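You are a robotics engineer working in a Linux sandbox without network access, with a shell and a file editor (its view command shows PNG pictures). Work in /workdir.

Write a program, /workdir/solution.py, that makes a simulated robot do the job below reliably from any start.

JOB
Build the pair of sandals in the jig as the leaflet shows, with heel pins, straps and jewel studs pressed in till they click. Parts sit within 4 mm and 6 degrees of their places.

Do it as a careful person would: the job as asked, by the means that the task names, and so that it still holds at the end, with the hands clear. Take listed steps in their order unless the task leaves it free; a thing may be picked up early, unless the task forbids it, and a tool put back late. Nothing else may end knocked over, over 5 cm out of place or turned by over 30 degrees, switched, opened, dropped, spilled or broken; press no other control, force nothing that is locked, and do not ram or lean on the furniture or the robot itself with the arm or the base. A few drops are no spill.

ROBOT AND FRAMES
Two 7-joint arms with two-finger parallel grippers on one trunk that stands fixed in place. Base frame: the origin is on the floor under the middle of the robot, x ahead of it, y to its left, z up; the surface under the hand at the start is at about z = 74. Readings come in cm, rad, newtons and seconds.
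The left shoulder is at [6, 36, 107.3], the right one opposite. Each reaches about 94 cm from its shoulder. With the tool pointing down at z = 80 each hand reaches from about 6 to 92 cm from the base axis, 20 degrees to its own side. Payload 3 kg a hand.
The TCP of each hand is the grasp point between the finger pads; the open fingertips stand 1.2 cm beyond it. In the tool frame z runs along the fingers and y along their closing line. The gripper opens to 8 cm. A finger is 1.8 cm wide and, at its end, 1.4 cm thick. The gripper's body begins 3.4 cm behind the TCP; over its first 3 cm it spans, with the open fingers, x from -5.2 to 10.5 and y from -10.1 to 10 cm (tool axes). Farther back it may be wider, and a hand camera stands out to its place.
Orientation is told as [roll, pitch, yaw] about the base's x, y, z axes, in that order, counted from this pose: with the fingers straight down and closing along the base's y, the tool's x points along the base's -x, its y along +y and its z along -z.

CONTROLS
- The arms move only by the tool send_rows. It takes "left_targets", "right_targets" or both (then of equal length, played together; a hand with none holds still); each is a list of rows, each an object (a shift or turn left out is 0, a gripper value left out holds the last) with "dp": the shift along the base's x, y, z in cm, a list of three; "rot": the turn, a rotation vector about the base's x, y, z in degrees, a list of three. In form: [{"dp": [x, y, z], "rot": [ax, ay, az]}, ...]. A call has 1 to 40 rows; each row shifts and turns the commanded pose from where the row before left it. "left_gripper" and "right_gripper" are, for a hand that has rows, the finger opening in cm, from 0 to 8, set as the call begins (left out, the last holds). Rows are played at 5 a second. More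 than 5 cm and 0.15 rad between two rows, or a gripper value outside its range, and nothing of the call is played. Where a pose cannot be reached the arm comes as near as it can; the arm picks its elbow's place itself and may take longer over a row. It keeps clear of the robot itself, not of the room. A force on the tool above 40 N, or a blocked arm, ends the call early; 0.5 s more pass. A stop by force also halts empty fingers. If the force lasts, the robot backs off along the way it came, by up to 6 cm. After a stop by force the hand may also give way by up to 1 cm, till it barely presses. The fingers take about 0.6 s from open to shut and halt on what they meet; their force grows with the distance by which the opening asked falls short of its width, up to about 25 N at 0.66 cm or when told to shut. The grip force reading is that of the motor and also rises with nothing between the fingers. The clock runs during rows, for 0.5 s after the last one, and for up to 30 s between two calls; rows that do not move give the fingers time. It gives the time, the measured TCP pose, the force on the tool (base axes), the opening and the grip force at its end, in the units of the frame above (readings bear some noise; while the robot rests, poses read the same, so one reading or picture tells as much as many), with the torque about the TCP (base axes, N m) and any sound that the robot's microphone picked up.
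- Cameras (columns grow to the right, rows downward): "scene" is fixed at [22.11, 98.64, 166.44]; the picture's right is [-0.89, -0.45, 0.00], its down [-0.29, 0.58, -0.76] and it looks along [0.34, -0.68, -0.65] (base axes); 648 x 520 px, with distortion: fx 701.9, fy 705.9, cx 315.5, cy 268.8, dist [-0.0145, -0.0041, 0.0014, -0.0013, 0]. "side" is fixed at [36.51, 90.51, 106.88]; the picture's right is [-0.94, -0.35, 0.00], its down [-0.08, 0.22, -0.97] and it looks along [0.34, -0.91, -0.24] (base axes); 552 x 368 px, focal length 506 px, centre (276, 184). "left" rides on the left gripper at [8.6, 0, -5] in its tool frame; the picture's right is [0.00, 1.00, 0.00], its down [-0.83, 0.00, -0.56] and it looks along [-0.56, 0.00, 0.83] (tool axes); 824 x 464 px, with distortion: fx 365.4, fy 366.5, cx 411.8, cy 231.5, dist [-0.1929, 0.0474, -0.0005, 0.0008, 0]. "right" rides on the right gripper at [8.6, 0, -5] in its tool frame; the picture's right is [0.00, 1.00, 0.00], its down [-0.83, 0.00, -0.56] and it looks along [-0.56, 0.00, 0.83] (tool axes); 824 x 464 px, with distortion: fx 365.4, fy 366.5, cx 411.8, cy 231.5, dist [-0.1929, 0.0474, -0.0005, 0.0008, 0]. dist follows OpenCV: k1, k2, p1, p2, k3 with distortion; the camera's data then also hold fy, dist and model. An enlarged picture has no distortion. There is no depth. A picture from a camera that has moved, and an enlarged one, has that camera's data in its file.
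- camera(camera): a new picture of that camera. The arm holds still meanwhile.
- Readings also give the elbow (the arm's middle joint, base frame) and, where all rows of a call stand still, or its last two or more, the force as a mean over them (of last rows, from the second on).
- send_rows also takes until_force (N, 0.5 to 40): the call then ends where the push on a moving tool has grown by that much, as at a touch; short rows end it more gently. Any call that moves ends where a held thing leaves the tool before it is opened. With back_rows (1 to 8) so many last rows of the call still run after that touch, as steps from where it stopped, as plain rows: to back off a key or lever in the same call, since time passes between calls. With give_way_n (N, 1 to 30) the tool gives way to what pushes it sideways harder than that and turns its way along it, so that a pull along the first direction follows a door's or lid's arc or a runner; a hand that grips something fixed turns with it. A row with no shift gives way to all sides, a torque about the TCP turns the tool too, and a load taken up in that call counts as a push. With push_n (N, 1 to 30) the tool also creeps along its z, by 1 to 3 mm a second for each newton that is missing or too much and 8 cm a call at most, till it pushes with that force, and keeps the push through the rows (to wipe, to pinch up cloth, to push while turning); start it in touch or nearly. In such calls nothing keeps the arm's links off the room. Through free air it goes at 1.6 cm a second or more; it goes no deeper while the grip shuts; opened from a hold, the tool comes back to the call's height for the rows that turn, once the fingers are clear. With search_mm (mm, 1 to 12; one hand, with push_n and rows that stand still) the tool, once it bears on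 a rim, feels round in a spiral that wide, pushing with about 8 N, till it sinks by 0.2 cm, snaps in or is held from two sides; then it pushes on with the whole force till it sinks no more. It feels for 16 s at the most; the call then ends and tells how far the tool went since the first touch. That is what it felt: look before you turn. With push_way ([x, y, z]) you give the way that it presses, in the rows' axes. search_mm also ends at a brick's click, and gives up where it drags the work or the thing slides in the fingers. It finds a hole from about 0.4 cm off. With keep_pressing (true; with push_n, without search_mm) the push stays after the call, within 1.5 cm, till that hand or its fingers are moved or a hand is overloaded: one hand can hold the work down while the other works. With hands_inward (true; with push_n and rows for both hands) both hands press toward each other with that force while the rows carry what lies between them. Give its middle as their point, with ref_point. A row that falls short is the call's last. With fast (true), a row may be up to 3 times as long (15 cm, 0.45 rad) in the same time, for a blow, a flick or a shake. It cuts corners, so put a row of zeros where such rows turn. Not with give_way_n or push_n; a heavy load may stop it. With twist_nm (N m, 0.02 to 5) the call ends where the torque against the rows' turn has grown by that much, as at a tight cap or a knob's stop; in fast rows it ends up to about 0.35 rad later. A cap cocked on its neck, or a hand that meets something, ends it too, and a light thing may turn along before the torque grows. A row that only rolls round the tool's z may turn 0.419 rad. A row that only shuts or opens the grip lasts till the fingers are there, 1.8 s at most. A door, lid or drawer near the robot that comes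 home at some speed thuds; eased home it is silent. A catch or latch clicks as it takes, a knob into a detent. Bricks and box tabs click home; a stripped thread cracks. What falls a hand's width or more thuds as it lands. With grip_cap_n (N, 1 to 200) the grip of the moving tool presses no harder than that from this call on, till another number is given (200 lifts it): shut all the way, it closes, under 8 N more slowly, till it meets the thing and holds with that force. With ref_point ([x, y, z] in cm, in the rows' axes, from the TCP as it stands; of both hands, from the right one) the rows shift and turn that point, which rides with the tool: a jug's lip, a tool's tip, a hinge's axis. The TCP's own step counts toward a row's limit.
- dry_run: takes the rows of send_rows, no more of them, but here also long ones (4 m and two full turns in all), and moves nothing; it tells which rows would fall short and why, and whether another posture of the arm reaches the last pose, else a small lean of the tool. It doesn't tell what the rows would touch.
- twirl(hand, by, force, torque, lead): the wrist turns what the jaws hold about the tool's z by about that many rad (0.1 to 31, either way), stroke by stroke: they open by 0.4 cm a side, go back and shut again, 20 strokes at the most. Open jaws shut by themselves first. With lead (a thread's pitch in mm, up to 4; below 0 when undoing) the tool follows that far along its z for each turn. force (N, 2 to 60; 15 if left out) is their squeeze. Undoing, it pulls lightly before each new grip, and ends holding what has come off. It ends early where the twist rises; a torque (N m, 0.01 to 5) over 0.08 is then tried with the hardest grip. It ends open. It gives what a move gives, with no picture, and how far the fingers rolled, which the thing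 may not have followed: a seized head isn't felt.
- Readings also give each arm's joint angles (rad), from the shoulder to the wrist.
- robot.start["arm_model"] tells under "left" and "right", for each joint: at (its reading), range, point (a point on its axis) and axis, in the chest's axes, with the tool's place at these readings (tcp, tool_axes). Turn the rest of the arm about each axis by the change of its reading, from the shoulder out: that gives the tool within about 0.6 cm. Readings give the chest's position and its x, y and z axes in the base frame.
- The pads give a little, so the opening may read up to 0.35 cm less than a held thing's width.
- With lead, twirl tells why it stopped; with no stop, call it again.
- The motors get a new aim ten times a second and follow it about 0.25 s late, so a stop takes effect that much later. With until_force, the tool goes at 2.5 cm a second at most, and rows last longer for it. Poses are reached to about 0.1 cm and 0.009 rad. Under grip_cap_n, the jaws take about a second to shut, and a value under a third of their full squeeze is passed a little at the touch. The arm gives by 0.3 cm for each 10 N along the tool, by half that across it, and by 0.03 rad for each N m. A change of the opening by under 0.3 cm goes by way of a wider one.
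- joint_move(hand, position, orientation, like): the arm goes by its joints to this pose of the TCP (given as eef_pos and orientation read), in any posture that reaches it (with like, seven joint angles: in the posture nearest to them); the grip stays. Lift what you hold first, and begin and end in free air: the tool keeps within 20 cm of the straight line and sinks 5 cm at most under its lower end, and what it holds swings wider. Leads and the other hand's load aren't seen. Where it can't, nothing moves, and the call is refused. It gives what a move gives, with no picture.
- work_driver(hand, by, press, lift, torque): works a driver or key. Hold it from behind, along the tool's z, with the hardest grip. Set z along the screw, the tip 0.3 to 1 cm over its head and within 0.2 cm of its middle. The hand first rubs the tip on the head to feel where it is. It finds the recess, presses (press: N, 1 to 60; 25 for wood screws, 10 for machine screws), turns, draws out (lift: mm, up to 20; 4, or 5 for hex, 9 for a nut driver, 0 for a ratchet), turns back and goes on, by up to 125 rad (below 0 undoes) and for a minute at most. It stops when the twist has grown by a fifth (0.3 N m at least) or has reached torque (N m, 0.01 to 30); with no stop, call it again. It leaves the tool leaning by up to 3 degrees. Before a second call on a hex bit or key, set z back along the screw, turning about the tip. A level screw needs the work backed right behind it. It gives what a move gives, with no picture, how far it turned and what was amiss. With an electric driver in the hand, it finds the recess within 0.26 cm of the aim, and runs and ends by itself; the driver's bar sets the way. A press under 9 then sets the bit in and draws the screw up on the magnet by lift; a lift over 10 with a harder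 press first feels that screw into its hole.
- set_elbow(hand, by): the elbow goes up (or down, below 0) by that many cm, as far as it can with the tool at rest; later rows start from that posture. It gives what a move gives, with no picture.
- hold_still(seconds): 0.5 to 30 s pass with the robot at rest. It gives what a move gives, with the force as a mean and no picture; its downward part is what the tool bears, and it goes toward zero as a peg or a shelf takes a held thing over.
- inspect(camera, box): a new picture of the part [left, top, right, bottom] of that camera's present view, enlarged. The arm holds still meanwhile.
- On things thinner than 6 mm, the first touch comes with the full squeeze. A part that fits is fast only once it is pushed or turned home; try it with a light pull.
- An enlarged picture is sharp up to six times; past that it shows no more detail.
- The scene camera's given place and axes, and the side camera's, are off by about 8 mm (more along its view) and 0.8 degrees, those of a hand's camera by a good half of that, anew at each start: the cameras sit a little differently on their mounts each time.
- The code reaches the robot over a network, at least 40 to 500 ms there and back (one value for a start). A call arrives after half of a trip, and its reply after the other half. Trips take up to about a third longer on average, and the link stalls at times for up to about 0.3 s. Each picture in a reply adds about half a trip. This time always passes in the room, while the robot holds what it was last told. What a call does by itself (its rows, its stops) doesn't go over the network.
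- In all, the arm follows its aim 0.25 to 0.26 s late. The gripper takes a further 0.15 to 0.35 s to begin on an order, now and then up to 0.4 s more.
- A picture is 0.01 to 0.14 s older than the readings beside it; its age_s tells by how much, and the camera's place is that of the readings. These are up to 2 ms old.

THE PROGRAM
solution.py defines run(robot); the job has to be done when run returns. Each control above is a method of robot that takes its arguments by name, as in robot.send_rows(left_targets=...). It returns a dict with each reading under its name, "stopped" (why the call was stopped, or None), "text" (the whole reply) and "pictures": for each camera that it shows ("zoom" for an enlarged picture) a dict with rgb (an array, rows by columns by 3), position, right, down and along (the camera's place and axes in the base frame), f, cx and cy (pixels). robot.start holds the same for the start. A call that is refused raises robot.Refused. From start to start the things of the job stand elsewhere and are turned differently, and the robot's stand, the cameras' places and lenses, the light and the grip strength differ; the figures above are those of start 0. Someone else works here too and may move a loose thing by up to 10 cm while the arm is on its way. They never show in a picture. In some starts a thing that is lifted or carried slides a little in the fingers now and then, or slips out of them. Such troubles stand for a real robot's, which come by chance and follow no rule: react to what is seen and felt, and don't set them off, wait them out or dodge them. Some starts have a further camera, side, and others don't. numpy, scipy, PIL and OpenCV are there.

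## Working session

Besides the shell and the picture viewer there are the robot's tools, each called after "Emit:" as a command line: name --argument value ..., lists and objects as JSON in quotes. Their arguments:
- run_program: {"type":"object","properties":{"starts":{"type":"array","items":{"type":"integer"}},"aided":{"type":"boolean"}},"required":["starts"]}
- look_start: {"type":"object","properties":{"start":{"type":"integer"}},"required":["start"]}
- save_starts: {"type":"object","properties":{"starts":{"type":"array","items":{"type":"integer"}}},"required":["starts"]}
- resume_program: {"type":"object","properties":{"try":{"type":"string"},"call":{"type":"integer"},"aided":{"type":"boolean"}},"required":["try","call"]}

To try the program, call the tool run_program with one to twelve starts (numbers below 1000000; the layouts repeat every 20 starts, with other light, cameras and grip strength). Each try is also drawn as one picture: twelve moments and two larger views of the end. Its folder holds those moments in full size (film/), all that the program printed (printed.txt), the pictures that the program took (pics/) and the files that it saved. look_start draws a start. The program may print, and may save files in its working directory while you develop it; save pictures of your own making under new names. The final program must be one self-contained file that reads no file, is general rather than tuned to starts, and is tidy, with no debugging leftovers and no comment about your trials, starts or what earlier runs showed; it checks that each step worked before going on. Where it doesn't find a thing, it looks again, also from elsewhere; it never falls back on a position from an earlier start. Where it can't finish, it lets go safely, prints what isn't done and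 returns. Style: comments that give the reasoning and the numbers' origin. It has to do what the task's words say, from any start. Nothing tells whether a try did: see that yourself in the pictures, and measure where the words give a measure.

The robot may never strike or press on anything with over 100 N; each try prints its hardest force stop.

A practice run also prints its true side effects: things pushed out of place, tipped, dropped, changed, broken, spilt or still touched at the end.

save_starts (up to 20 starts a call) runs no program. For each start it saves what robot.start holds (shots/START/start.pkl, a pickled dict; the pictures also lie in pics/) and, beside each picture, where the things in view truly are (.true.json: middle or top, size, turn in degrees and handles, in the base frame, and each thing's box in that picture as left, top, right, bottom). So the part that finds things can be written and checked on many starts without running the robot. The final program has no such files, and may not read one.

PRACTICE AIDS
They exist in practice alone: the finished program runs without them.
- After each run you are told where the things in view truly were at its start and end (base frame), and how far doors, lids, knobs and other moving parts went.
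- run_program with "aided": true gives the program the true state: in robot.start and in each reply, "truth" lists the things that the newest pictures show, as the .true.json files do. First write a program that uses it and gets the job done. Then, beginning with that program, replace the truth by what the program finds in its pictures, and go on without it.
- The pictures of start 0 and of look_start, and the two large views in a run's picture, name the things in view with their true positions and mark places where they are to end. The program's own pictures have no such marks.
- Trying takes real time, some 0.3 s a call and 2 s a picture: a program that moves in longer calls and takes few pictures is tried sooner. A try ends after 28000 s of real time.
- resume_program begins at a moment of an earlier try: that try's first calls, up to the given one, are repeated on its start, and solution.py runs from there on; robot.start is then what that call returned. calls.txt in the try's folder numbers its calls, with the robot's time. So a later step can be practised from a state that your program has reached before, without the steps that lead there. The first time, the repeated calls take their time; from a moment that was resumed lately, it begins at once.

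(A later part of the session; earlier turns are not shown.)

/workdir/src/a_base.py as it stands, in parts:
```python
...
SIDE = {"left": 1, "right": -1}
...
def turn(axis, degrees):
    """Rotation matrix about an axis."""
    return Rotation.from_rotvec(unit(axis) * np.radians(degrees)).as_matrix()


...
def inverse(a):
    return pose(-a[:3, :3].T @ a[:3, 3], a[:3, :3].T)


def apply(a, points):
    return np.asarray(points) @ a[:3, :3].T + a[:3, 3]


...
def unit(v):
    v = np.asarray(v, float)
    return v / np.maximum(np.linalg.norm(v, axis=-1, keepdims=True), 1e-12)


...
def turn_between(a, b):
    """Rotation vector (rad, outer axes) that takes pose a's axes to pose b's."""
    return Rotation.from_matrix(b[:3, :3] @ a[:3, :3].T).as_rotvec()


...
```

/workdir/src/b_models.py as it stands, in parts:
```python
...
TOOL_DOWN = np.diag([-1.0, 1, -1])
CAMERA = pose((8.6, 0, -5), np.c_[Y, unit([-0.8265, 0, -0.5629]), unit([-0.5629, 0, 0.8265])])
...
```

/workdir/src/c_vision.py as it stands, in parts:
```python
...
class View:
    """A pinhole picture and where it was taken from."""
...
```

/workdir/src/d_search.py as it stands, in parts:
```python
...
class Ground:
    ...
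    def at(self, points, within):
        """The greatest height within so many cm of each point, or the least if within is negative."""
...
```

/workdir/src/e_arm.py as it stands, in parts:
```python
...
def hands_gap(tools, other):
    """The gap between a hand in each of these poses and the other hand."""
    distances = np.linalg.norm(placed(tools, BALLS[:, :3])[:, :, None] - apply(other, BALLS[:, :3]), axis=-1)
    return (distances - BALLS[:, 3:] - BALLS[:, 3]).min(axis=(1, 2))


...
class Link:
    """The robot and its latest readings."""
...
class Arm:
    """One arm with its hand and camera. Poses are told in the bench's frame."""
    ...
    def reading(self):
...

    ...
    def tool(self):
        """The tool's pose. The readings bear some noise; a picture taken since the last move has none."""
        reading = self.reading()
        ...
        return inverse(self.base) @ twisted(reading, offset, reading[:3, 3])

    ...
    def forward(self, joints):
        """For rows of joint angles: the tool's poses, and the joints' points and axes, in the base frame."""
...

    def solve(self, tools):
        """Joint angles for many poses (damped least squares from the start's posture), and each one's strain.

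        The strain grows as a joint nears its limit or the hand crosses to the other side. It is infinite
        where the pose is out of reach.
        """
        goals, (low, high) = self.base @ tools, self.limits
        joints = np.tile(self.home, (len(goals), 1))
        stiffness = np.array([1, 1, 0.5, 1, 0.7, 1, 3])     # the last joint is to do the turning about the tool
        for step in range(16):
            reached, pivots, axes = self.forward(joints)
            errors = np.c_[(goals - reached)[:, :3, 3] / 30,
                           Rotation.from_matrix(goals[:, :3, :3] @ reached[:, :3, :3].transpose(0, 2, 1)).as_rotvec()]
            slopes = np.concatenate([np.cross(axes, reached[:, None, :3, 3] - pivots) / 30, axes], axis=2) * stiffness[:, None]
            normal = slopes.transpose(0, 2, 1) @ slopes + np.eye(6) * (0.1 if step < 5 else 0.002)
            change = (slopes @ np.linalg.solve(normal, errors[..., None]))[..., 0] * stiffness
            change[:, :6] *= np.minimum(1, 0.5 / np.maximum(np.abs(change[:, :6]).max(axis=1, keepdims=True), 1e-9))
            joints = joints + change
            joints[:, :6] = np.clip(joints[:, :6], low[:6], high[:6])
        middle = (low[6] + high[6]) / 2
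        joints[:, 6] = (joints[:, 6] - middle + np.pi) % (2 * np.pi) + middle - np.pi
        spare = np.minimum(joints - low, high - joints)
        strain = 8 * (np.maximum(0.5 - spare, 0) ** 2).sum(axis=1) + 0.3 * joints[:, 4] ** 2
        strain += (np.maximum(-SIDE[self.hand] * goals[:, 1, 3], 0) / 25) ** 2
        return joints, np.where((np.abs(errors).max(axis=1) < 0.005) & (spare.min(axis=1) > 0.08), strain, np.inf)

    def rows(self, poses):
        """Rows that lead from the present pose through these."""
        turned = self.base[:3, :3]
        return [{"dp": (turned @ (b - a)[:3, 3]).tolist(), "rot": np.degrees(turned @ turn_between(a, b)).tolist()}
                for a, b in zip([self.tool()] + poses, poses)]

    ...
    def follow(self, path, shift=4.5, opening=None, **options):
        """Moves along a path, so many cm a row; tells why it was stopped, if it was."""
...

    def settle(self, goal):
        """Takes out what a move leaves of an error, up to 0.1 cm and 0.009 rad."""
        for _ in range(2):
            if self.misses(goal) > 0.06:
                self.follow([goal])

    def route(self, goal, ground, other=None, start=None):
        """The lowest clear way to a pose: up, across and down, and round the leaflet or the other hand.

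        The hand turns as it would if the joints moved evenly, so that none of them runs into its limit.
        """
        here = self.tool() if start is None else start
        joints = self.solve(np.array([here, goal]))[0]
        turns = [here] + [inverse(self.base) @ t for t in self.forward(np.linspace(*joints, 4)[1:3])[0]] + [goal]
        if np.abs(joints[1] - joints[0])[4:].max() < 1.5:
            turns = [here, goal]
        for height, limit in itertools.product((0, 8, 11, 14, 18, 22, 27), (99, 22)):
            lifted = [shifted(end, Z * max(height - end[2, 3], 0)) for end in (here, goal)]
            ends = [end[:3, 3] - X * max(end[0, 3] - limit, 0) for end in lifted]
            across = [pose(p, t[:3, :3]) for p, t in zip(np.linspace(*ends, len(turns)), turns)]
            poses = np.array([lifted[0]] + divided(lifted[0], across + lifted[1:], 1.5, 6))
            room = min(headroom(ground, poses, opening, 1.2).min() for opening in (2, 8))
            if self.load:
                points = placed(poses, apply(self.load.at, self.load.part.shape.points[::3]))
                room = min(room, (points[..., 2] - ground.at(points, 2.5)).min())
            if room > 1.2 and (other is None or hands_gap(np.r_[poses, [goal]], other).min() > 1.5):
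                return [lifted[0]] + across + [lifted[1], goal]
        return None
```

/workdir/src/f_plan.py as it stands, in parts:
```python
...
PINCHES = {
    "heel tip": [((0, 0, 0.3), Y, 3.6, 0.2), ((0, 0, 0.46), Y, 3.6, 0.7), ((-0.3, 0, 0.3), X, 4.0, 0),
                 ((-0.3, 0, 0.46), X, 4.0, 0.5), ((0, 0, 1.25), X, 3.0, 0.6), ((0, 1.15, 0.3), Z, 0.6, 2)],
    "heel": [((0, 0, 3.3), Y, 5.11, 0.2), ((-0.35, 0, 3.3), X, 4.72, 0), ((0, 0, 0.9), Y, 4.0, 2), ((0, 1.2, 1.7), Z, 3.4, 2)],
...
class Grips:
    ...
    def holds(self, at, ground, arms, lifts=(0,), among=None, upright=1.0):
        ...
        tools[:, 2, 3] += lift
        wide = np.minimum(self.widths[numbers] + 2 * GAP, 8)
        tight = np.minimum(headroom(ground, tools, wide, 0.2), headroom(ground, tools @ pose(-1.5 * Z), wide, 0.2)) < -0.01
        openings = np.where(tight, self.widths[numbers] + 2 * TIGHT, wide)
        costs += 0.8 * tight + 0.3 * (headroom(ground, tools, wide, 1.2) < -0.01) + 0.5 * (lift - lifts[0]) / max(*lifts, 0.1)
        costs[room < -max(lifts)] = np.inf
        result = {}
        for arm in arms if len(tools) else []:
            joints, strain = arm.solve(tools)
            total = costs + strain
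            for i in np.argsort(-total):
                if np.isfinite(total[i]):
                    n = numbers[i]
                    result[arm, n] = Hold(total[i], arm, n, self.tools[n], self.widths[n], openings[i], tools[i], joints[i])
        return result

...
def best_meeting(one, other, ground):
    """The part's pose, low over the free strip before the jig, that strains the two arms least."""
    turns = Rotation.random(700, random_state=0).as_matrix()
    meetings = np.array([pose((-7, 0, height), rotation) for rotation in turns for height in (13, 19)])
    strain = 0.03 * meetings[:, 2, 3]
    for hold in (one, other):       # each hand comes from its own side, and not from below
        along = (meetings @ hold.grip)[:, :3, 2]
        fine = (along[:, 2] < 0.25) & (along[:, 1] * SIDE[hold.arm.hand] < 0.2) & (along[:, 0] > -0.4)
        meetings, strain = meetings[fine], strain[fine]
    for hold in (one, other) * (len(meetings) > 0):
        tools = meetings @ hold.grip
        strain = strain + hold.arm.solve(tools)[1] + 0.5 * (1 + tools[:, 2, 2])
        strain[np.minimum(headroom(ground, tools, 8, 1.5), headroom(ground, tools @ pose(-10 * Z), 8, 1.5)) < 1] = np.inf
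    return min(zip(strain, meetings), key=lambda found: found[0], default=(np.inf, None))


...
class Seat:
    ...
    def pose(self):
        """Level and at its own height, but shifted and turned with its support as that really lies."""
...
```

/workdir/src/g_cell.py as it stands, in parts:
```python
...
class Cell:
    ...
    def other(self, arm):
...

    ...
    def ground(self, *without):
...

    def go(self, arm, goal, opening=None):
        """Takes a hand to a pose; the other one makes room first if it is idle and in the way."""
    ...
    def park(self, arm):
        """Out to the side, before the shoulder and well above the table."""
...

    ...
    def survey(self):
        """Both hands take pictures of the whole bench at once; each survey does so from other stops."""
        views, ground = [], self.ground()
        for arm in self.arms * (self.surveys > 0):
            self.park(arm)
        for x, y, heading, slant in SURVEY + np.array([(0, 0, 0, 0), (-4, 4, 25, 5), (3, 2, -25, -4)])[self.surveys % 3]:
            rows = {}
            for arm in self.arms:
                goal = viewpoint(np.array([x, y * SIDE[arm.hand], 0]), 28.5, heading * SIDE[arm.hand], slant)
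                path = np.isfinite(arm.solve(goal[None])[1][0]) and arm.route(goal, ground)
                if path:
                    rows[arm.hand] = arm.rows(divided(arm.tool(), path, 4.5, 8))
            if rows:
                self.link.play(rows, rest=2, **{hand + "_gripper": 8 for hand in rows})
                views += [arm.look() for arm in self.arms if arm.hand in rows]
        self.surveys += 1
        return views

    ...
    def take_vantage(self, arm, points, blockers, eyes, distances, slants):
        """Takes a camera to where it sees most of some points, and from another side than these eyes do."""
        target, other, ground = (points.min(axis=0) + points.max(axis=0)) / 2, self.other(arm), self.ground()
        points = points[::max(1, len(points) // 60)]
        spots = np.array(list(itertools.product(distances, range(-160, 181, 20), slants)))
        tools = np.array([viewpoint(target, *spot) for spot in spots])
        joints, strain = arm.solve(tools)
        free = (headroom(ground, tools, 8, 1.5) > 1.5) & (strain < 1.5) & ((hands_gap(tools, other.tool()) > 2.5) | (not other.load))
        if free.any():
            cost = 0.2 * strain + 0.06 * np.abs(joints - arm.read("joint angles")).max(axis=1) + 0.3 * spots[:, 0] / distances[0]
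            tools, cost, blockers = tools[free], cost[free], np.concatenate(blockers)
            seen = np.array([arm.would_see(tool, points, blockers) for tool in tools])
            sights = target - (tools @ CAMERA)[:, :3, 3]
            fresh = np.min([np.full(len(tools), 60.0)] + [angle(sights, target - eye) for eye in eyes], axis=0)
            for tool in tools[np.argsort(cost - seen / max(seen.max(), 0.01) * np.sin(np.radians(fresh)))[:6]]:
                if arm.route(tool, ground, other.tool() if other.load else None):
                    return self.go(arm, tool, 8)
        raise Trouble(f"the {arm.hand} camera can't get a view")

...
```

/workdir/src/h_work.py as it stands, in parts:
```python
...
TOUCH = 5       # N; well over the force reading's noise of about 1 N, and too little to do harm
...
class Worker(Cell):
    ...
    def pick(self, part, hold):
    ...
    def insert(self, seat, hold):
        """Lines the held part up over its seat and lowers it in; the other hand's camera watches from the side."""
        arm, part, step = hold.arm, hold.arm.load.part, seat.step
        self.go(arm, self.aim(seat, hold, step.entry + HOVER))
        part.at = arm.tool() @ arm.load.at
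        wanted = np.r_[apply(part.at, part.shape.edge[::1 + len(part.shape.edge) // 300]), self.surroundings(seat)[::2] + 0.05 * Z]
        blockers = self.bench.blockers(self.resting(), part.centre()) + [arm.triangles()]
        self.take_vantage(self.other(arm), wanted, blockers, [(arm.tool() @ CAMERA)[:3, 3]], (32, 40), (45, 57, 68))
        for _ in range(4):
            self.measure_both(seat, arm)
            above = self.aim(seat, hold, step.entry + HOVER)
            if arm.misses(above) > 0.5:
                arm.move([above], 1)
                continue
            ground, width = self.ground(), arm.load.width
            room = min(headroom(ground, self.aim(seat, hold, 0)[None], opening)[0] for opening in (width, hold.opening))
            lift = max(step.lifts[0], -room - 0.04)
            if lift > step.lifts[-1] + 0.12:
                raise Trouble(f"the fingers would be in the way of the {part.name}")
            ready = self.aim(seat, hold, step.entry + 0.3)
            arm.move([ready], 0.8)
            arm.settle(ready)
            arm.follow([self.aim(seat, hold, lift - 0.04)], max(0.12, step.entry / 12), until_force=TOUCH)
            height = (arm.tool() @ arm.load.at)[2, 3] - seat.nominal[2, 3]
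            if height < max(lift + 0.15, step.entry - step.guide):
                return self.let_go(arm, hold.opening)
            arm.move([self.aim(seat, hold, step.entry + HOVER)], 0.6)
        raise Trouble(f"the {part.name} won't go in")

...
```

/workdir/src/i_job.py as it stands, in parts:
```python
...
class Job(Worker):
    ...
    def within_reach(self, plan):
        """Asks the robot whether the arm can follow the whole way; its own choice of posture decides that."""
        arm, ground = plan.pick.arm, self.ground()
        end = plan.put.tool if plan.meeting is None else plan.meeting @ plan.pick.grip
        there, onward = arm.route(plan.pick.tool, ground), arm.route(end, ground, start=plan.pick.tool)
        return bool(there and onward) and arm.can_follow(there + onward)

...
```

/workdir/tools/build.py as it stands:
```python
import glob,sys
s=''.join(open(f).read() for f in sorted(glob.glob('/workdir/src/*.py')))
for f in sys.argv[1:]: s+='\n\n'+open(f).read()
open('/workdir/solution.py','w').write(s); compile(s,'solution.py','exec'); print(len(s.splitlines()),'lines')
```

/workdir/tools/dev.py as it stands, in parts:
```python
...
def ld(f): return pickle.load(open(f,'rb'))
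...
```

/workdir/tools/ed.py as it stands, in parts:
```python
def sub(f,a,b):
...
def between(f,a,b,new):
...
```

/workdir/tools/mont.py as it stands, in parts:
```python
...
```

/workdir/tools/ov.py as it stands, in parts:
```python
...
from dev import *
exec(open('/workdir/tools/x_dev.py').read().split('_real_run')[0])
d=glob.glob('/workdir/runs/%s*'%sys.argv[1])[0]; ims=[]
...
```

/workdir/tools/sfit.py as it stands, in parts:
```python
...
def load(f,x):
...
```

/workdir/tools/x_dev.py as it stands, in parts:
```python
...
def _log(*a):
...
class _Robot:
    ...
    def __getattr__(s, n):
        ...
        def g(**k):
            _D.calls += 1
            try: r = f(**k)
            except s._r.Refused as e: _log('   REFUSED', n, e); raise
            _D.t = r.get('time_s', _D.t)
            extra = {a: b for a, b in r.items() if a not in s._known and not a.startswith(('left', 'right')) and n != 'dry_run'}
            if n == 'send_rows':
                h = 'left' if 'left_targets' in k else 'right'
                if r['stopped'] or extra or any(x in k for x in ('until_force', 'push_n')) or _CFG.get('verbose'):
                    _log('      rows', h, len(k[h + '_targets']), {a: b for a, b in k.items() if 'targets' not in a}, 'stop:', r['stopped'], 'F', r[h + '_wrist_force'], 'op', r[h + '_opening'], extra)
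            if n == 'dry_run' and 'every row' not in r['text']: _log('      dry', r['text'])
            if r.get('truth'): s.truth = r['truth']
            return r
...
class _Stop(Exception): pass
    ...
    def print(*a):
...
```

View /workdir/start0/pics/000_scene.png

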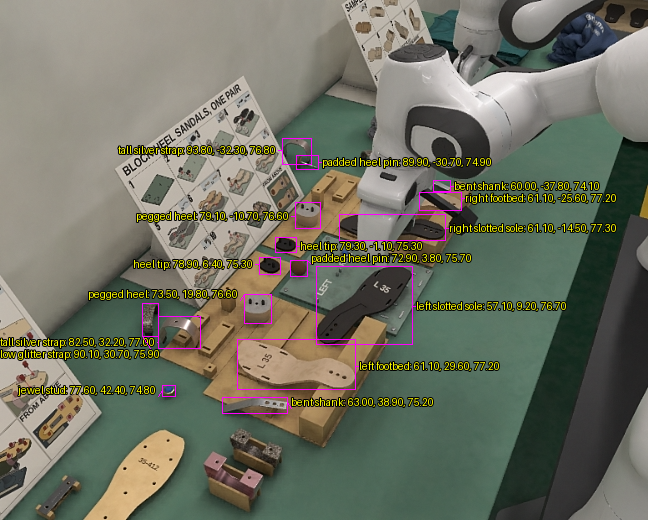

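```bash
cd /workdir && grep -v "arrival\|rows \|fit " runs/011_start21/log.txt | cut -c1-220 | head -120
```

```text
  33   36   73 calibrated ['v001', 'v022'] [(array([52.63, -3.03, 73.93,  0.  , -0.12,  0.  ]), array([ 0.63,  0.54,  0.38, -0.19,  0.08,  0.47])), (array([52.7 , -2.84, 73.86, -0.  , -0.06,  0.01]), array([ 0.44, -0.14,
  33   36  152 search [-20 -48] [47 48] ['v019', 'v020', 'v021', 'v022'] 
          + shank [ 19.9   38.55   0.62  -0.   -17.57  -3.94] 0.97
          + left footbed [   9.31   37.07    2.37   -0.22  -11.3  -102.38] 0.94
          + heel tip [27.17  4.73  0.35  0.04  0.05  3.84] 0.93
          + right sole [  0.01 -16.51   5.01   0.07   0.19  -0.02] 0.90
          + shank [ -6.64 -41.17   0.65  -0.01 -17.61  -6.55] 0.89
          + left sole [   2.8    10.08    5.05   -0.04   -0.2  -102.06] 0.85
          + right footbed [ -0.01 -27.61   5.02   0.03  -0.03  -0.01] 0.85
          + pin [  16.05   14.68    2.56    0.64   63.49 -160.79] 0.85
          + tall strap [ 24.42 -26.8    1.54   0.07  -0.03  -0.04] 0.81
          + heel [ 27.15 -11.99   0.4    0.05  -0.06   0.4 ] 0.82
          + low strap [23.14 22.48  1.35  0.01 -0.1  25.3 ] 0.79
          + tall strap [ 37.09  32.68   0.97   0.     0.01 172.43] 0.79
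          + heel [28.04 12.35  0.4  -0.04 -0.05 -0.77] 0.83
          + heel tip [  26.3    -4.92    0.35   -0.06   -0.08 -119.83] 0.88
          + low strap [ 42.05 -33.04   0.94   0.02  -0.06  80.73] 0.84
          + pin [14.6  -2.47  2.39 14.39 70.62 59.27] 0.73
          + stud [ 17.28 -39.69   0.58   3.83  15.38 -20.6 ] 0.62
          + stud [21.82 14.72  0.95  8.45  9.52 28.27] 0.62 missing [] []
  37   74  171 examined pin [14.6  -2.47  2.39 14.39 70.62 59.27] 0.73 -> pin [14.57 -2.46  2.52 40.08 64.81 86.69] 0.86 True ['v022', 'v023', 'v024']
  41   83  179 examined stud [ 17.28 -39.69   0.58   3.83  15.38 -20.6 ] 0.62 -> stud [ 17.42 -39.78   0.67   0.     0.02 -23.67] 0.98 True ['v024', 'v025', 'v026']
  45   92  188 examined stud [21.82 14.72  0.95  8.45  9.52 28.27] 0.62 -> stud [21.92 14.71  1.05  0.02  0.02 23.49] 0.99 True ['v026', 'v027', 'v028']
  46   92  198 PLAN left sole [   2.8    10.08    5.05   -0.04   -0.2  -102.06] -> None 1.3 r w5.6/6.6 th0 lean0 yaw77 c0.1 | r w5.6/6.6 th0 lean17 yaw90 c1.1 
  49  108  205    confirm [0.01 0.07 0.02] [-0.   -0.01 -0.01]
  54  116  210    closed 5.57 of 5.57 grip 42.8 off [ 0.04  0.06 -0.04 -0.13  0.1   0.21]
  56  118  214    load 0.99 [-0.04  0.08 -0.03] [-0.2  -0.08 -0.28] ['v030']
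  58  123  222    let go at [-13.01  -8.2    1.    -0.29 -17.15 -89.74]
  64  136  234 examined left sole [-13.01  -8.21   0.83  -0.   -17.32 -89.83] 0.00 -> left sole [-12.94  -8.29   1.46   0.31 -14.05 -89.91] 0.91 True ['v030', 'v031', 'v032']
  65  136  247 PLAN pin [14.57 -2.46  2.52 40.08 64.81 86.69] -> None 0.7 l w3.4/4.4 th72 lean1 yaw-136 c0.1 | l w3.4/4.4 th72 lean0 yaw0 c0.1 
  68  157  256    confirm [-0.42  0.46 -0.04] [-0.01 -0.   -0.01]
  71  163  259    closed 3.23 of 3.38 grip 42.3 off [-0.05  0.    0.03 -0.13  0.06 -0.27]
  73  164  263    load 0.98 [-0.    0.01 -0.04] [-0.11 -0.83 -0.35] ['v034']
  75  173  270    let go at [ -11.06   16.91    1.76   42.65   65.89 -134.65]
  81  185  282 examined pin [ -11.05   16.89    1.61   37.85   66.41 -139.04] 0.00 -> pin [ -11.03   16.93    1.76   36.94   65.46 -140.42] 0.93 True ['v034', 'v035', 'v036']
  82  185  288 PLAN heel tip [27.17  4.73  0.35  0.04  0.05  3.84] -> heel tip of the left sandal 4.0 l w3.6/4.0 th8 lean8 yaw3 c1.4 | l w3.6/4.6 th8 lean8 yaw0 c1.0 
  84  196  295    confirm [-0.02  0.    0.17] [0.01 0.01 0.03]
  87  202  299    closed 3.48 of 3.60 grip 42.1 off [ 0.03 -0.01 -0.01  0.32 -0.08 -0.01]
  89  204  302    load 0.99 [ 0.02 -0.01 -0.1 ] [0.1  0.36 0.18] ['v038']
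  93  213  315    load 0.96 [-0.02 -0.02  0.02] [ 0.12 -0.31  0.05] ['v039', 'v040']
  93  213  315    support [-0.   -0.01  0.03  0.01  0.03  0.01] part [ 0.01  5.07  2.68  0.11 -0.21 -0.02]
 100  220  325    load 0.93 [-0.03 -0.    0.02] [-0.12 -0.27 -0.08] ['v041', 'v042']
 100  220  325    support [ 0.   -0.01  0.04  0.    0.01  0.01] part [ 0.07  5.13  2.75  0.21 -0.5   0.54]
 106  227  335    load 0.94 [ 0.04  0.   -0.03] [ 0.12  0.27 -0.07] ['v043', 'v044']
 106  227  335    support [-0.01  0.    0.02  0.01  0.04  0.01] part [ 0.03  5.07  2.76 -0.21  0.28  0.15]
 111  232  344    load 0.95 [-0.03  0.    0.02] [-0.09 -0.16  0.06] ['v045', 'v046']
 111  232  344    support [ 0.03 -0.01  0.04  0.01  0.02  0.01] part [-0.    4.97  2.7   0.28 -0.31  0.05]
 114  238  349 ## Setback: the heel tip won't go in
 116  243  354    let go at [-8.7  24.03  0.11  0.46 -0.06 -0.33]
 122  256  367 examined heel tip [-8.7  24.03  0.   -0.    0.   -0.33] 0.00 -> heel tip [-8.71 24.04  0.17 -0.01 -0.07 -0.47] 0.96 True ['v046', 'v047', 'v048']
 123  256  369 PLAN heel tip [-8.71 24.04  0.17 -0.01 -0.07 -0.47] -> heel tip of the left sandal 1.6 l w3.0/4.0 th0 lean0 yaw-90 c0.4 | l w3.0/4.0 th0 lean0 yaw-89 c0.3 
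 125  261  373    confirm [ 0.01 -0.03  0.01] [ 0.    0.01 -0.02]
 130  269  378    closed 2.86 of 3.00 grip 42.7 off [-0.01 -0.02  0.01 -0.32  0.48  0.02]
 132  271  382    load 0.95 [-0.03 -0.01 -0.03] [ 0.14  0.32 -0.15] ['v050']
 137  284  397    load 0.92 [-0.05 -0.03  0.03] [-0.14 -0.65  0.13] ['v051', 'v052']
 137  284  397    support [-0.02 -0.04  0.05  0.   -0.   -0.  ] part [ 0.04  5.04  2.67 -0.6  -0.06 -0.28]
 139  288  401    let go at [ 0.03  4.89  0.86 -0.26  0.12  0.01]
 143  292  407    seat [0.07 0.04] [ 0.04  4.93  0.88  0.04 -0.15  0.09] wanted [-0.02  4.96  0.85  0.   -0.   -0.  ]
 143  292  407 ## Done: heel tip of the left sandal
 144  292  410       dry right hand would fall short: row 11, 12, 13, 14 (row 11: the arm would meet the other arm; short by 0.9 cm and 0.07 rad; no clear posture reaches the last pose from here; it does with the tool tu
 145  292  411       dry right hand would fall short: row 10, 11, 12 (row 10: the arm would meet the other arm; short by 2.3 cm and 0.367 rad; another posture of the arm reaches the last pose)
 146  292  412       dry left hand would fall short: row 12, 13, 14 (row 12: the arm would meet the other arm; short by 5.2 cm and 0.419 rad; no clear posture reaches the last pose from here; it does with the tool turned
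 146  292  418 ## Setback: the hands can't get at the heel
 147  292  423       dry right hand would fall short: row 11, 12, 13, 14 (row 11: the arm would meet the other arm; short by 0.9 cm and 0.07 rad; no clear posture reaches the last pose from here; it does with the tool tu
 148  292  424       dry right hand would fall short: row 10, 11, 12 (row 10: the arm would meet the other arm; short by 2.3 cm and 0.367 rad; another posture of the arm reaches the last pose)
 149  292  426       dry left hand would fall short: row 12, 13, 14 (row 12: the arm would meet the other arm; short by 5.2 cm and 0.419 rad; no clear posture reaches the last pose from here; it does with the tool turned
 149  292  429 ## Setback: the hands can't get at the heel
 149  292  429 stopped by config
 149  292  429 end, cpu 149 rss 778
```

```bash
cd /workdir && cat tools/ed.py tools/t_plan.py && cat > /tmp/a.py <<'E'
import sys; sys.path.insert(0,'/workdir/tools')
from dev import *
st=ld('/workdir/shots/0/start.pkl')
class R: start=st
a=Arm(Link(R),'left',pose((52.6,2,74)))
print(a.pivots,a.axes,a.home,a.limits,a.end)
E
OMP_NUM_THREADS=1 python /tmp/a.py; grep -A3 "  94 \|  95 \|  96 \|  97 " runs/011_start21/log.txt | cut -c1-250 | head -20
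```

```text
def sub(f,a,b):
    f='/workdir/src/'+f+'.py' if '/' not in f else f
    s=open(f).read(); assert s.count(a)==1,(f,s.count(a),a); open(f,'w').write(s.replace(a,b))
def between(f,a,b,new):
    f='/workdir/src/'+f+'.py' if '/' not in f else f
    s=open(f).read(); assert s.count(a)==1,(f,s.count(a),a); i=s.index(a); j=s.index(b,i+len(a)) if b else len(s); open(f,'w').write(s[:i]+new+s[j:])
from dev import *
class R: start=ld('/workdir/shots/0/start.pkl')
def desc(h):
    g=h.grip; return '%s w%.1f/%.1f th%d lean%d c%.1f'%(h.arm.hand[0],h.width,h.opening,angle(g[:3,2],-Z),angle(h.tool[:3,2],-Z),h.cost)
def dp(pl): return '%.1f %s -> %s'%(pl.cost,desc(pl.pick),desc(pl.put)) if pl else 'NONE'
best=lambda ps:min(ps,key=lambda p:p.cost,default=None)
for s in map(int,sys.argv[1:]):
    print('---',s)
    B=Bench(); B.put_up(leaflet(-21.4,21.4)); B.parts=[Part(*p) for p in ld('/workdir/view/found%d.pkl'%s)]
    for p in B.parts:
        l=settled(p.name,p.at,B.bare)
        if l is not None and angle(l[2,:3],p.at[2,:3])<(20 if p.name=='stud' else 5): p.at=l
    L=Link(R); arms=[Arm(L,h,pose((52.6,Y0[s%20],74))) for h in HANDS]; seats=[]
    for st in STEPS:
        for side in HANDS: seats.append(Seat(st,side,seats))
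    onjig=lambda q:not q.fitted and ((np.abs(q.points()[:,1])<11)&(q.points()[:,0]<22)&(q.points()[:,0]>-4)).any()
    for seat in seats:
        c=[p for p in B.parts if p.name==seat.name and not p.fitted]
        if not c: p=Part(seat.name,seat.pose()); B.parts.append(p); print(seat,'missing')
        else:
            p=max(c,key=lambda p:p.centre()[1]*SIDE[seat.side]); t=time.time(); G=grips_of(p.name)
            g=B.bare.bearing([q for q in B.others(p) if (not onjig(q) if not onjig(p) else not q.fitted)])
            picks=G.holds(p.at,g,arms); g2=B.bare.bearing([q for q in B.others(p) if not onjig(q)])
            puts=G.holds(seat.pose(),g2,arms,seat.step.lifts,upright=3); pl=best(G.plans(picks,puts)); t1=time.time()-t
            line='%-13s %s t%d n%d/%d %.1fs '%(p.name,p.centre().round()[:2].astype(int),angle(p.at[:3,2],Z),len(picks),len(puts),t1)+dp(pl)+(' lift %.2f'%((pl.put.tool@inverse(pl.put.grip))[2,3]-seat.pose()[2,3]) if pl else '')
            if not pl or pl.cost>4 or onjig(p):
                t=time.time(); tp={}
                for a in arms:
                    am=np.array([h.number for h in G.cheapest(picks,a,50)],int)
                    if len(am): tp.update(table_holds(p,g2,a,am))
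                line+='\n      table '+dp(best(G.plans(picks,tp)))+' %.1fs'%(time.time()-t)
            if not pl or pl.cost>4:
                t=time.time(); line+='\n      hand '+dp(best(G.handovers(picks,puts,*arms,g2)+G.handovers(picks,puts,*arms[::-1],g2)))+' %.1fs'%(time.time()-t)
            if not pl or pl.cost>2.5 or s==0: print(line,flush=True)
        p.at=seat.pose(); p.fitted=True; seat.part=p
[[  5.996  35.992 107.3  ]
 [  5.996  35.992 107.3  ]
 [ -2.965  37.589 137.56 ]
 [  4.556  35.142 139.92 ]
 [ 39.38   24.826 124.97 ]
 [ 39.38   24.826 124.97 ]
 [ 47.851  22.419 114.27 ]] [[ 0.     0.    -1.   ]
 [ 0.176  0.984  0.   ]
 [ 0.283 -0.05  -0.958]
 [ 0.299  0.954  0.038]
 [-0.793  0.226  0.566]
 [ 0.274  0.962  0.   ]
 [-0.     0.     1.   ]] [ 0.177 -0.292  0.133  2.463  0.046  0.969  0.278] [[-2.862 -1.728 -2.862  0.5   -2.862 -0.576 -3.648]
 [ 2.862  1.728  2.862  3.037  2.862  3.124  2.077]] [[ -1.     -0.001   0.     47.851]
 [ -0.001   1.     -0.     22.419]
 [ -0.     -0.     -1.    104.27 ]
 [  0.      0.      0.      1.   ]]
  94  215  316       rows left 3 {} stop: None F [-0.6, 0.0, -0.1] op 3.48 {}
  94  215  316          arrival [-0.04 -0.09  0.02 -0.1  -0.33  0.08]
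  95  216  317       rows left 2 {} stop: None F [-0.4, 0.7, 0.4] op 3.48 {}
  95  216  317          arrival [-0.05  0.01 -0.03  0.01  0.19  0.07]
  96  217  318       rows left 2 {} stop: None F [0.6, 0.3, -0.3] op 3.48 {}
  96  217  318          arrival [-0.05  0.01 -0.02  0.01  0.19  0.07]
  97  218  319       rows left 6 {'until_force': 5} stop: stopped in row 4 (left hand): the force on the tool changed by as much as was asked; the commanded pose now lies on the row's line, as far along as the tool got F [0.6, -0.5, 0.4] op 3.48 {'st
  97  218  319          arrival [ 0.01 -0.1  -0.29  0.01  0.19  0.07]
  98  220  321       rows left 4 {} stop: None F [0.0, -1.1, -0.7] op 3.48 {}
  98  220  321          arrival [-0.04  0.12 -0.   -0.19 -0.33 -0.43]
 100  220  325          fit measure_load 0.93 0.78
```

```bash
cd /workdir && awk '$1>=90 && $1<=141' runs/011_start21/log.txt | grep "arrival\|let go\|support" | cut -c1-130; sed -n 94,99p runs/011_start21/calls.txt | cut -c1-400
```

```text
  90  207  305          arrival [-0.04  0.09  0.02 -0.12  0.    0.02]
  91  213  311          arrival [-0.03 -0.02 -0.01 -0.22  0.06 -0.11]
  93  213  315    support [-0.   -0.01  0.03  0.01  0.03  0.01] part [ 0.01  5.07  2.68  0.11 -0.21 -0.02]
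  94  215  316          arrival [-0.04 -0.09  0.02 -0.1  -0.33  0.08]
  95  216  317          arrival [-0.05  0.01 -0.03  0.01  0.19  0.07]
  96  217  318          arrival [-0.05  0.01 -0.02  0.01  0.19  0.07]
  97  218  319          arrival [ 0.01 -0.1  -0.29  0.01  0.19  0.07]
  98  220  321          arrival [-0.04  0.12 -0.   -0.19 -0.33 -0.43]
 100  220  325    support [ 0.   -0.01  0.04  0.    0.01  0.01] part [ 0.07  5.13  2.75  0.21 -0.5   0.54]
 101  222  327          arrival [-0.01 -0.03 -0.07  0.04 -0.06 -0.1 ]
 102  223  328          arrival [ 0.01 -0.04  0.04  0.04 -0.06 -0.1 ]
 103  225  329          arrival [-0.01 -0.05 -0.21  0.24 -0.06  0.41]
 104  227  331          arrival [-0.09  0.05 -0.03  0.04 -0.06 -0.1 ]
 106  227  335    support [-0.01  0.    0.02  0.01  0.04  0.01] part [ 0.03  5.07  2.76 -0.21  0.28  0.15]
 107  229  337          arrival [ 0.02 -0.04 -0.01 -0.21  0.29 -0.05]
 108  231  339          arrival [-0.05  0.   -0.21 -0.21 -0.23 -0.05]
 109  232  341          arrival [ 0.06 -0.04  0.02 -0.21 -0.23 -0.05]
 111  232  344    support [ 0.03 -0.01  0.04  0.01  0.02  0.01] part [-0.    4.97  2.7   0.28 -0.31  0.05]
 112  234  346          arrival [ 0.01  0.04  0.    0.33  0.03 -0.11]
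 113  236  347          arrival [-0.02  0.04 -0.23  0.31  0.14 -0.22]
 114  238  349          arrival [-0.02  0.02  0.03 -0.07  0.14 -0.11]
 115  241  352          arrival [-0.03 -0.07  0.03 -0.21 -0.03  0.24]
 116  243  354          arrival [ 0.02  0.04 -0.1  -0.21 -0.03  0.24]
 116  243  354    let go at [-8.7  24.03  0.11  0.46 -0.06 -0.33]
 118  247  357          arrival [0.03 0.04 0.05 0.   0.   0.  ]
 119  249  359          arrival [-0.07 -0.07 -0.13 -0.03 -0.06 -0.09]
 121  256  364          arrival [-0.06 -0.03 -0.01 -0.15  0.13  0.12]
 124  261  371          arrival [ 0.1  -0.18 -0.07  0.05 -0.15 -0.1 ]
 126  264  374          arrival [-0.12  0.03 -0.05  0.08 -0.15  0.02]
 127  266  375          arrival [-0.01  0.05  0.07  0.08 -0.04  0.02]
 128  267  376          arrival [-0.02 -0.04  0.06  0.08 -0.15  0.02]
 129  268  377          arrival [-0.01 -0.02  0.01 -0.44 -0.04  0.08]
 131  271  379          arrival [ 0.03 -0.04 -0.05  0.    0.    0.  ]
 133  277  387          arrival [ 0.08  0.09 -0.13  0.23 -0.07  0.16]
 134  280  390          arrival [ 0.07  0.02  0.03 -0.   -0.08  0.15]
 135  284  394          arrival [ 0.13 -0.02  0.1  -0.35 -0.01  0.12]
 137  284  397    support [-0.02 -0.04  0.05  0.   -0.   -0.  ] part [ 0.04  5.04  2.67 -0.6  -0.06 -0.28]
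 138  286  399          arrival [-0.01 -0.03 -0.02  0.   -0.15 -0.12]
 139  288  401          arrival [-0.06  0.06 -0.06  0.12 -0.26 -0.01]
 139  288  401    let go at [ 0.03  4.89  0.86 -0.26  0.12  0.01]
 141  292  403          arrival [ 0.   -0.05 -0.02  0.    0.    0.  ]
94 214.9 s send_rows
95 216.0 s send_rows
96 217.0 s send_rows
97 218.5 s send_rows
98 219.9 s send_rows
99 220.3 s inspect
```

```bash
cd /workdir && cat > tools/e_prec.py <<'E'
a=j.arms[0]; j.park(j.arms[1])
j.go(a,pose((0,5,8),turn(Z,-90)@TOOL_DOWN))
def pic():
    p=robot.camera(camera='left')['pictures']['left']; return View(p).told@inverse(CAMERA)
T0=pic(); cmd=T0.copy(); R0=a.reading()
_log('raw',j.link.readings['left_eef_pos'],j.link.readings['left_orientation'])
def mv(dp,rot=(0,0,0),n=1,rest=1,**k):
    global cmd
    j.link.readings=robot.send_rows(left_targets=[{'dp':list(np.array(dp,float)/n),'rot':list(np.array(rot,float)/n)}]*n+[{}]*rest,**k)
    cmd=pose(cmd[:3,3]+dp,Rotation.from_rotvec(rot,degrees=True).as_matrix()@cmd[:3,:3]); T=pic(); R=a.reading()
    f=lambda A,B:np.array2string(np.r_[(A-B)[:3,3],np.degrees(turn_between(B,A))],precision=3,floatmode='fixed',sign='+')
    _log(dp,rot,n,rest,k,'\n   pic-cmd',f(T,cmd),' read-pic',f(R,T))
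mv((0,0,0))
for d in [(0,0,-2),(0,0,-.6),(0,0,2.6),(.05,0,0),(.05,0,0),(0,.05,0),(0,.05,0),(-.1,-.1,0)]: mv(d,n=3)
mv((0,0,-2),n=8,until_force=5); mv((0,0,0),rest=5); mv((0,0,2),n=2)
mv((0,20,5),n=5); mv((0,0,0),rest=3); mv((0,-20,-5),n=5); mv((0,0,0),rest=3)
mv((0,0,0),(0,0,80),n=10); mv((0,0,0),(0,.3,0));mv((0,0,0),(0,0,.3)); mv((20,0,3),n=5); mv((0,0,-2),n=4); mv((0,0,2),n=4)
E
echo '{"resume":"/workdir/runs/011_start21/ck0143.pkl","code":"/workdir/tools/e_prec.py"}' > devcfg.json; python tools/build.py tools/x_dev.py
```

```text
2335 lines
```

Emit:
resume_program --try "011_start21" --call 143 --aided true

```text
start 21: the program ran to its end; ended at 340 s after 47 calls; force stops 0; side effects: none; picture: runs/012_start21/film.png
truly, at the start (base frame, cm): heel tip middle [79.5, 1.8, 75.3], turned 4.0 degrees; pegged heel middle [80.3, 9.4, 76.6], turned -1.0 degrees; left slotted sole middle [53.6, -1.2, 77.4], turned -102.0 degrees; bent shank middle [76.0, 35.3, 74.1], turned -4.0 degrees; left footbed middle [60.0, 25.6, 76.3], turned -102.0 degrees; heel tip middle [79.1, -7.6, 75.3], turned -120.0 degrees; pegged heel middle [79.4, -15.0, 76.6], turned 0.0 degrees; right slotted sole middle [61.1, -19.5, 77.3], turned 0.0 degrees; bent shank middle [49.5, -44.6, 74.1], turned -7.0 degrees; right footbed middle [61.1, -30.6, 77.2], turned 0.0 degrees; padded heel pin middle [70.4, 12.3, 75.6], turned -72.0 degrees; tall silver strap middle [89.7, 29.7, 76.8], turned -7.0 degrees; low glitter strap middle [75.7, 19.5, 76.3], turned 25.0 degrees; jewel stud middle [74.5, 11.7, 75.2], turned -112.0 degrees; padded heel pin middle [65.7, -6.8, 75.7], turned 134.0 degrees; tall silver strap middle [77.0, -29.8, 77.4], turned 0.0 degrees
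truly, at the end (base frame, cm): heel tip middle [52.4, 2.0, 75.8], turned 0.0 degrees; pegged heel middle [80.3, 9.4, 76.6], turned -1.0 degrees; left slotted sole middle [39.6, -20.0, 75.8], turned -90.0 degrees; bent shank middle [76.0, 35.3, 74.1], turned -4.0 degrees; left footbed middle [60.0, 25.6, 76.3], turned -102.0 degrees; heel tip middle [79.1, -7.6, 75.3], turned -120.0 degrees; pegged heel middle [79.4, -15.0, 76.6], turned 0.0 degrees; right slotted sole middle [61.1, -19.5, 77.3], turned 0.0 degrees; bent shank middle [49.5, -44.6, 74.1], turned -7.0 degrees; right footbed middle [61.1, -30.6, 77.2], turned 0.0 degrees; padded heel pin middle [70.4, 12.3, 75.6], turned -72.0 degrees; tall silver strap middle [89.7, 29.7, 76.8], turned -7.0 degrees; low glitter strap middle [75.7, 19.5, 76.3], turned 25.0 degrees; jewel stud middle [74.5, 11.7, 75.2], turned -112.0 degrees; padded heel pin middle [43.5, 13.9, 74.9], turned -90.0 degrees; tall silver strap middle [77.0, -29.8, 77.4], turned 0.0 degrees
```

```bash
cd /workdir && cut -c1-160 runs/012_start21/log.txt | sed 's/^ *[0-9]* *[0-9]* *[0-9]* //' | grep -v "rows left"
```

```text
raw [52.6, 2.03, 81.89] [0.004, 0.0, -1.573]
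(0, 0, 0) (0, 0, 0) 1 1 {} 
pic-cmd [+0.001 -0.000 -0.010 -0.003 -0.012 +0.001]  read-pic [-0.000 +0.012 -0.046 -0.096 +0.006 +0.008]
(0, 0, -2) (0, 0, 0) 3 1 {} 
pic-cmd [+0.012 -0.031 -0.038 -0.016 -0.005 +0.009]  read-pic [-0.001 +0.033 -0.078 +0.032 -0.002 -0.000]
(0, 0, -0.6) (0, 0, 0) 3 1 {} 
pic-cmd [+0.010 -0.051 -0.078 -0.010 -0.020 -0.012]  read-pic [-0.009 +0.032 -0.067 +0.026 +0.013 +0.021]
(0, 0, 2.6) (0, 0, 0) 3 1 {} 
pic-cmd [-0.002 -0.042 -0.017 -0.021 -0.002 -0.014]  read-pic [-0.017 +0.033 -0.068 -0.078 -0.004 +0.023]
(0.05, 0, 0) (0, 0, 0) 3 1 {} 
pic-cmd [-0.040 -0.031 -0.028 -0.016 -0.013 -0.008]  read-pic [-0.009 +0.033 -0.068 -0.083 +0.007 +0.017]
(0.05, 0, 0) (0, 0, 0) 3 1 {} 
pic-cmd [+0.002 -0.011 -0.018 -0.013 -0.012 +0.004]  read-pic [+0.009 +0.032 -0.077 -0.086 +0.006 +0.005]
(0, 0.05, 0) (0, 0, 0) 3 1 {} 
pic-cmd [-0.008 -0.061 -0.018 -0.013 -0.016 +0.003]  read-pic [+0.019 +0.032 -0.077 -0.086 +0.010 +0.006]
(0, 0.05, 0) (0, 0, 0) 3 1 {} 
pic-cmd [+0.103 +0.009 -0.009 -0.008 -0.013 +0.013]  read-pic [-0.012 +0.022 -0.086 -0.091 +0.007 -0.005]
(-0.1, -0.1, 0) (0, 0, 0) 3 1 {} 
pic-cmd [+0.121 +0.099 -0.019 -0.008 -0.011 +0.001]  read-pic [-0.050 +0.012 -0.076 -0.091 +0.005 +0.007]
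(0, 0, -2) (0, 0, 0) 8 1 {'until_force': 5} 
pic-cmd [+0.073 +0.059 -0.059 -0.008 -0.026 +0.002]  read-pic [-0.012 +0.032 -0.056 +0.024 +0.019 +0.007]
(0, 0, 0) (0, 0, 0) 1 5 {} 
pic-cmd [+0.062 +0.048 -0.047 -0.017 -0.030 -0.003]  read-pic [-0.011 +0.023 -0.058 -0.081 +0.024 +0.012]
(0, 0, 2) (0, 0, 0) 2 1 {} 
pic-cmd [-0.018 +0.069 -0.088 -0.013 -0.001 +0.010]  read-pic [-0.011 +0.012 -0.057 -0.086 -0.006 -0.001]
(0, 20, 5) (0, 0, 0) 5 1 {} 
pic-cmd [-0.004 -0.066 +0.006 +0.161 +0.355 -0.087]  read-pic [+0.015 +0.057 -0.081 -0.030 -0.018 +0.039]
(0, 0, 0) (0, 0, 0) 1 3 {} 
pic-cmd [-0.002 -0.085 +0.004 +0.174 +0.360 -0.067]  read-pic [-0.008 +0.036 -0.069 -0.042 +0.091 +0.020]
(0, -20, -5) (0, 0, 0) 5 1 {} 
pic-cmd [+0.049 +0.005 -0.125 +0.166 +0.371 -0.054]  read-pic [+0.011 -0.013 -0.071 -0.034 +0.081 +0.007]
(0, 0, 0) (0, 0, 0) 1 3 {} 
pic-cmd [+0.049 +0.005 -0.115 +0.166 +0.360 -0.060]  read-pic [+0.001 -0.003 -0.081 -0.034 +0.092 +0.013]
(0, 0, 0) (0, 0, 80) 10 1 {} 
pic-cmd [-0.002 -0.007 +0.004 -0.284 +0.225 -0.144]  read-pic [+0.003 +0.039 -0.089 -0.015 +0.019 +0.081]
(0, 0, 0) (0, 0.3, 0) 1 1 {} 
pic-cmd [-0.003 -0.013 +0.005 -0.291 -0.078 -0.177]  read-pic [+0.003 +0.044 -0.090 -0.008 +0.023 +0.000]
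(0, 0, 0) (0, 0, 0.3) 1 1 {} 
pic-cmd [+0.027 -0.014 -0.035 -0.351 +0.409 +0.026]  read-pic [-0.016 +0.046 -0.050 -0.048 -0.042 +0.016]
(20, 0, 3) (0, 0, 0) 5 1 {} 
pic-cmd [+0.171 +0.001 +0.016 -0.246 +0.110 -0.072]  read-pic [+0.019 +0.061 -0.091 -0.013 +0.059 -0.003]
(0, 0, -2) (0, 0, 0) 4 1 {} 
pic-cmd [+0.100 -0.099 +0.003 -0.278 +0.136 -0.051]  read-pic [+0.011 +0.060 -0.088 +0.018 +0.033 -0.024]
(0, 0, 2) (0, 0, 0) 4 1 {} 
pic-cmd [+0.052 +0.079 -0.032 -0.261 +0.101 -0.074]  read-pic [+0.009 +0.052 -0.083 +0.002 +0.068 -0.001]
```

```bash
cd /workdir && cat > /tmp/e.py <<'E'
import sys; sys.path.insert(0,'/workdir/tools')
from ed import *
sub('e_arm','''    def rows(self, poses):''','''    def wrist_room(self, joints, ground):
        """By how much the wrist and the forearm clear the ground; they come low behind a leaning hand.

        They are taken as balls of 5.7 cm: three along the wrist's axis, where the forearm bulges out, and two further up.
        """
        _, pivots, axes = self.forward(joints)
        wrist, across, up = pivots[:, 5], axes[:, 5], unit(pivots[:, 3] - pivots[:, 5])
        balls = apply(inverse(self.base), np.stack([wrist + a * across + b * up for a, b in (
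            (-1, 0), (3, 0), (7, 0), (6, 10), (2, 20))], axis=1))
        return (balls[..., 2] - np.maximum(ground.at(balls, 3.5) + 5.7, ground.at(balls, 6) + 4)).min(axis=1)

    def solve(self, tools, ground):
        """Joint angles for many poses, and each one's strain.

        The strain grows as a joint nears its limit or the hand crosses to the other side. It is infinite
        where the pose is out of reach, or the wrist would come within 1.5 cm of something.
        """
        joints, reached = self.postures(tools)
        spare = np.minimum(joints - self.limits[0], self.limits[1] - joints)
        strain = 8 * (np.maximum(0.5 - spare, 0) ** 2).sum(axis=1) + 0.3 * joints[:, 4] ** 2
        strain += (np.maximum(-SIDE[self.hand] * (self.base @ tools)[:, 1, 3], 0) / 25) ** 2
        room = self.wrist_room(joints, ground)
        strain += 0.2 * np.maximum(4 - room, 0)
        return joints, np.where(reached & (spare.min(axis=1) > 0.08) & (room > 1.5), strain, np.inf)

    def rows(self, poses):''')
between('e_arm','''    def solve(self, tools):
''','''        goals, (low, high)''','''    def postures(self, tools):
        """Joint angles for many poses (damped least squares from the start's posture), and which are reached."""
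''')
between('e_arm','''        spare = np.minimum(joints - low, high - joints)
''','''    def wrist_room''','''        return joints, np.abs(errors).max(axis=1) < 0.005

''')
sub('e_arm','joints = self.solve(np.array([here, goal]))[0]','joints = self.postures(np.array([here, goal]))[0]')
sub('e_arm','''            if room > 1.2 and (other is None or hands_gap(np.r_[poses, [goal]], other).min() > 1.5):
                return [lifted[0]] + across + [lifted[1], goal]''','''            if room > 1.2 and (other is None or hands_gap(np.r_[poses, [goal]], other).min() > 1.5):
                if self.wrist_room(self.postures(poses[::2])[0], ground).min() > 1.5:
                    return [lifted[0]] + across + [lifted[1], goal]''')
between('e_arm','''    def settle(self, goal):''','''    def route''','''    def settle(self, goal):
        """Takes out what a move leaves of an error, up to 0.1 cm and 0.009 rad. The joints stick over less."""
        for _ in range(3):
            here = self.tool()
            if np.linalg.norm((goal - here)[:3, 3]) > 0.07 or np.linalg.norm(turn_between(here, goal)) > 0.009:
                self.follow([goal])

''')
sub('f_plan','joints, strain = arm.solve(tools)','joints, strain = arm.solve(tools, ground)')
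sub('f_plan','hold.arm.solve(tools)[1]','hold.arm.solve(tools, ground)[1]')
sub('f_plan','''[((0, 0, 0.3), Y, 3.6, 0.2), ((0, 0, 0.46), Y, 3.6, 0.7), ((-0.3, 0, 0.3), X, 4.0, 0),
                 ((-0.3, 0, 0.46), X, 4.0, 0.5), ((0, 0, 1.25), X, 3.0, 0.6),''','''[((0, 0, 0.3), Y, 3.6, 0.3), ((0, 0, 0.46), Y, 3.6, 0.7), ((-0.3, 0, 0.3), X, 4.0, 0.3),
                 ((-0.3, 0, 0.46), X, 4.0, 0.7), ((0, 0, 1.25), X, 3.0, 0),''')
sub('g_cell','arm.solve(goal[None])[1][0]','arm.solve(goal[None], ground)[1][0]')
sub('g_cell','joints, strain = arm.solve(tools)','joints, strain = arm.solve(tools, ground)')
sub('g_cell','range(-160, 181, 20), slants','range(-140, 141, 20), slants')
sub('h_work','joints, strain = arm.solve(tools)','joints, strain = arm.solve(tools, self.ground())')
sub('h_work','''            height = (arm.tool() @ arm.load.at)[2, 3] - seat.nominal[2, 3]
            if height < max(lift + 0.15, step.entry - step.guide):''','''            height = (arm.tool() @ arm.load.at - seat.pose())[2, 3]
            if height < max(lift + 0.2, step.entry - step.guide):''')
sub('i_job','''        arm, ground = plan.pick.arm, self.ground()
''','''        arm, ground = plan.pick.arm, self.ground()
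        self.park(self.other(arm))
''')
sub('/workdir/tools/x_dev.py',"""'op', r[h + '_opening'], extra)""","""'op', r[h + '_opening'], {a: b for a, b in extra.items() if a != 'stop_note'}, r['text'].split('time_s')[0][-300:].strip() if 'push_n' in k else '')""")
E
python /tmp/e.py; grep -o "{'st.*" runs/011_start21/log.txt | head -2; echo '{"setbacks":4,"verbose":1,"fits":1,"seconds":2400}' > devcfg.json; python tools/build.py tools/x_dev.py
```

```text
{'stopped in row 8 (left hand)': "the force on the tool changed by as much as was asked; the commanded pose now lies on the row's line, as far along as the tool got"}
{'stopped in row 4 (left hand)': "the force on the tool changed by as much as was asked; the commanded pose now lies on the row's line, as far along as the tool got"}
2356 lines
```

```bash
cd /workdir && cat > /tmp/e.py <<'E'
import sys; sys.path.insert(0,'/workdir/tools')
from ed import *
sub('/workdir/tools/x_dev.py',"if a != 'stop_note'}","if not a.startswith('stopped in')}")
sub('/workdir/tools/x_dev.py',"'stop:', r['stopped'],","'stop:', r['stopped'] and r['stopped'].replace(\"; the commanded pose now lies on the row's line, as far along as the tool got\", '').replace('the force on the tool changed by as much as was asked', 'TOUCH'),")
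E
python /tmp/e.py; python tools/build.py tools/x_dev.py
cat > tools/lg.sh <<'E'
#!/bin/bash
# lg.sh RUN [from] [to] [v]: condensed log
f=$(ls -d /workdir/runs/$1*)/log.txt
if [ -z "$4" ]; then P='arrival|  fit |confirm|closed|^ +\+ |calibrated|rows .*stop: None.*\{\} *$|rows .*TOUCH.*\{\} *$'; else P='  fit |^ +\+ '; fi
awk -v a=${2:-0} -v b=${3:-99999} '($1+0>=a && $1+0<=b) || $1+0==0' $f | grep -Ev "$P" | sed -E 's/ +/ /g; s/^ ?([0-9]+) [0-9]+ [0-9]+/\1/; s/\[ /[/g; s/ \]/]/g' | cut -c1-${W:-190}
E
chmod +x tools/lg.sh
```

```text
2356 lines
```

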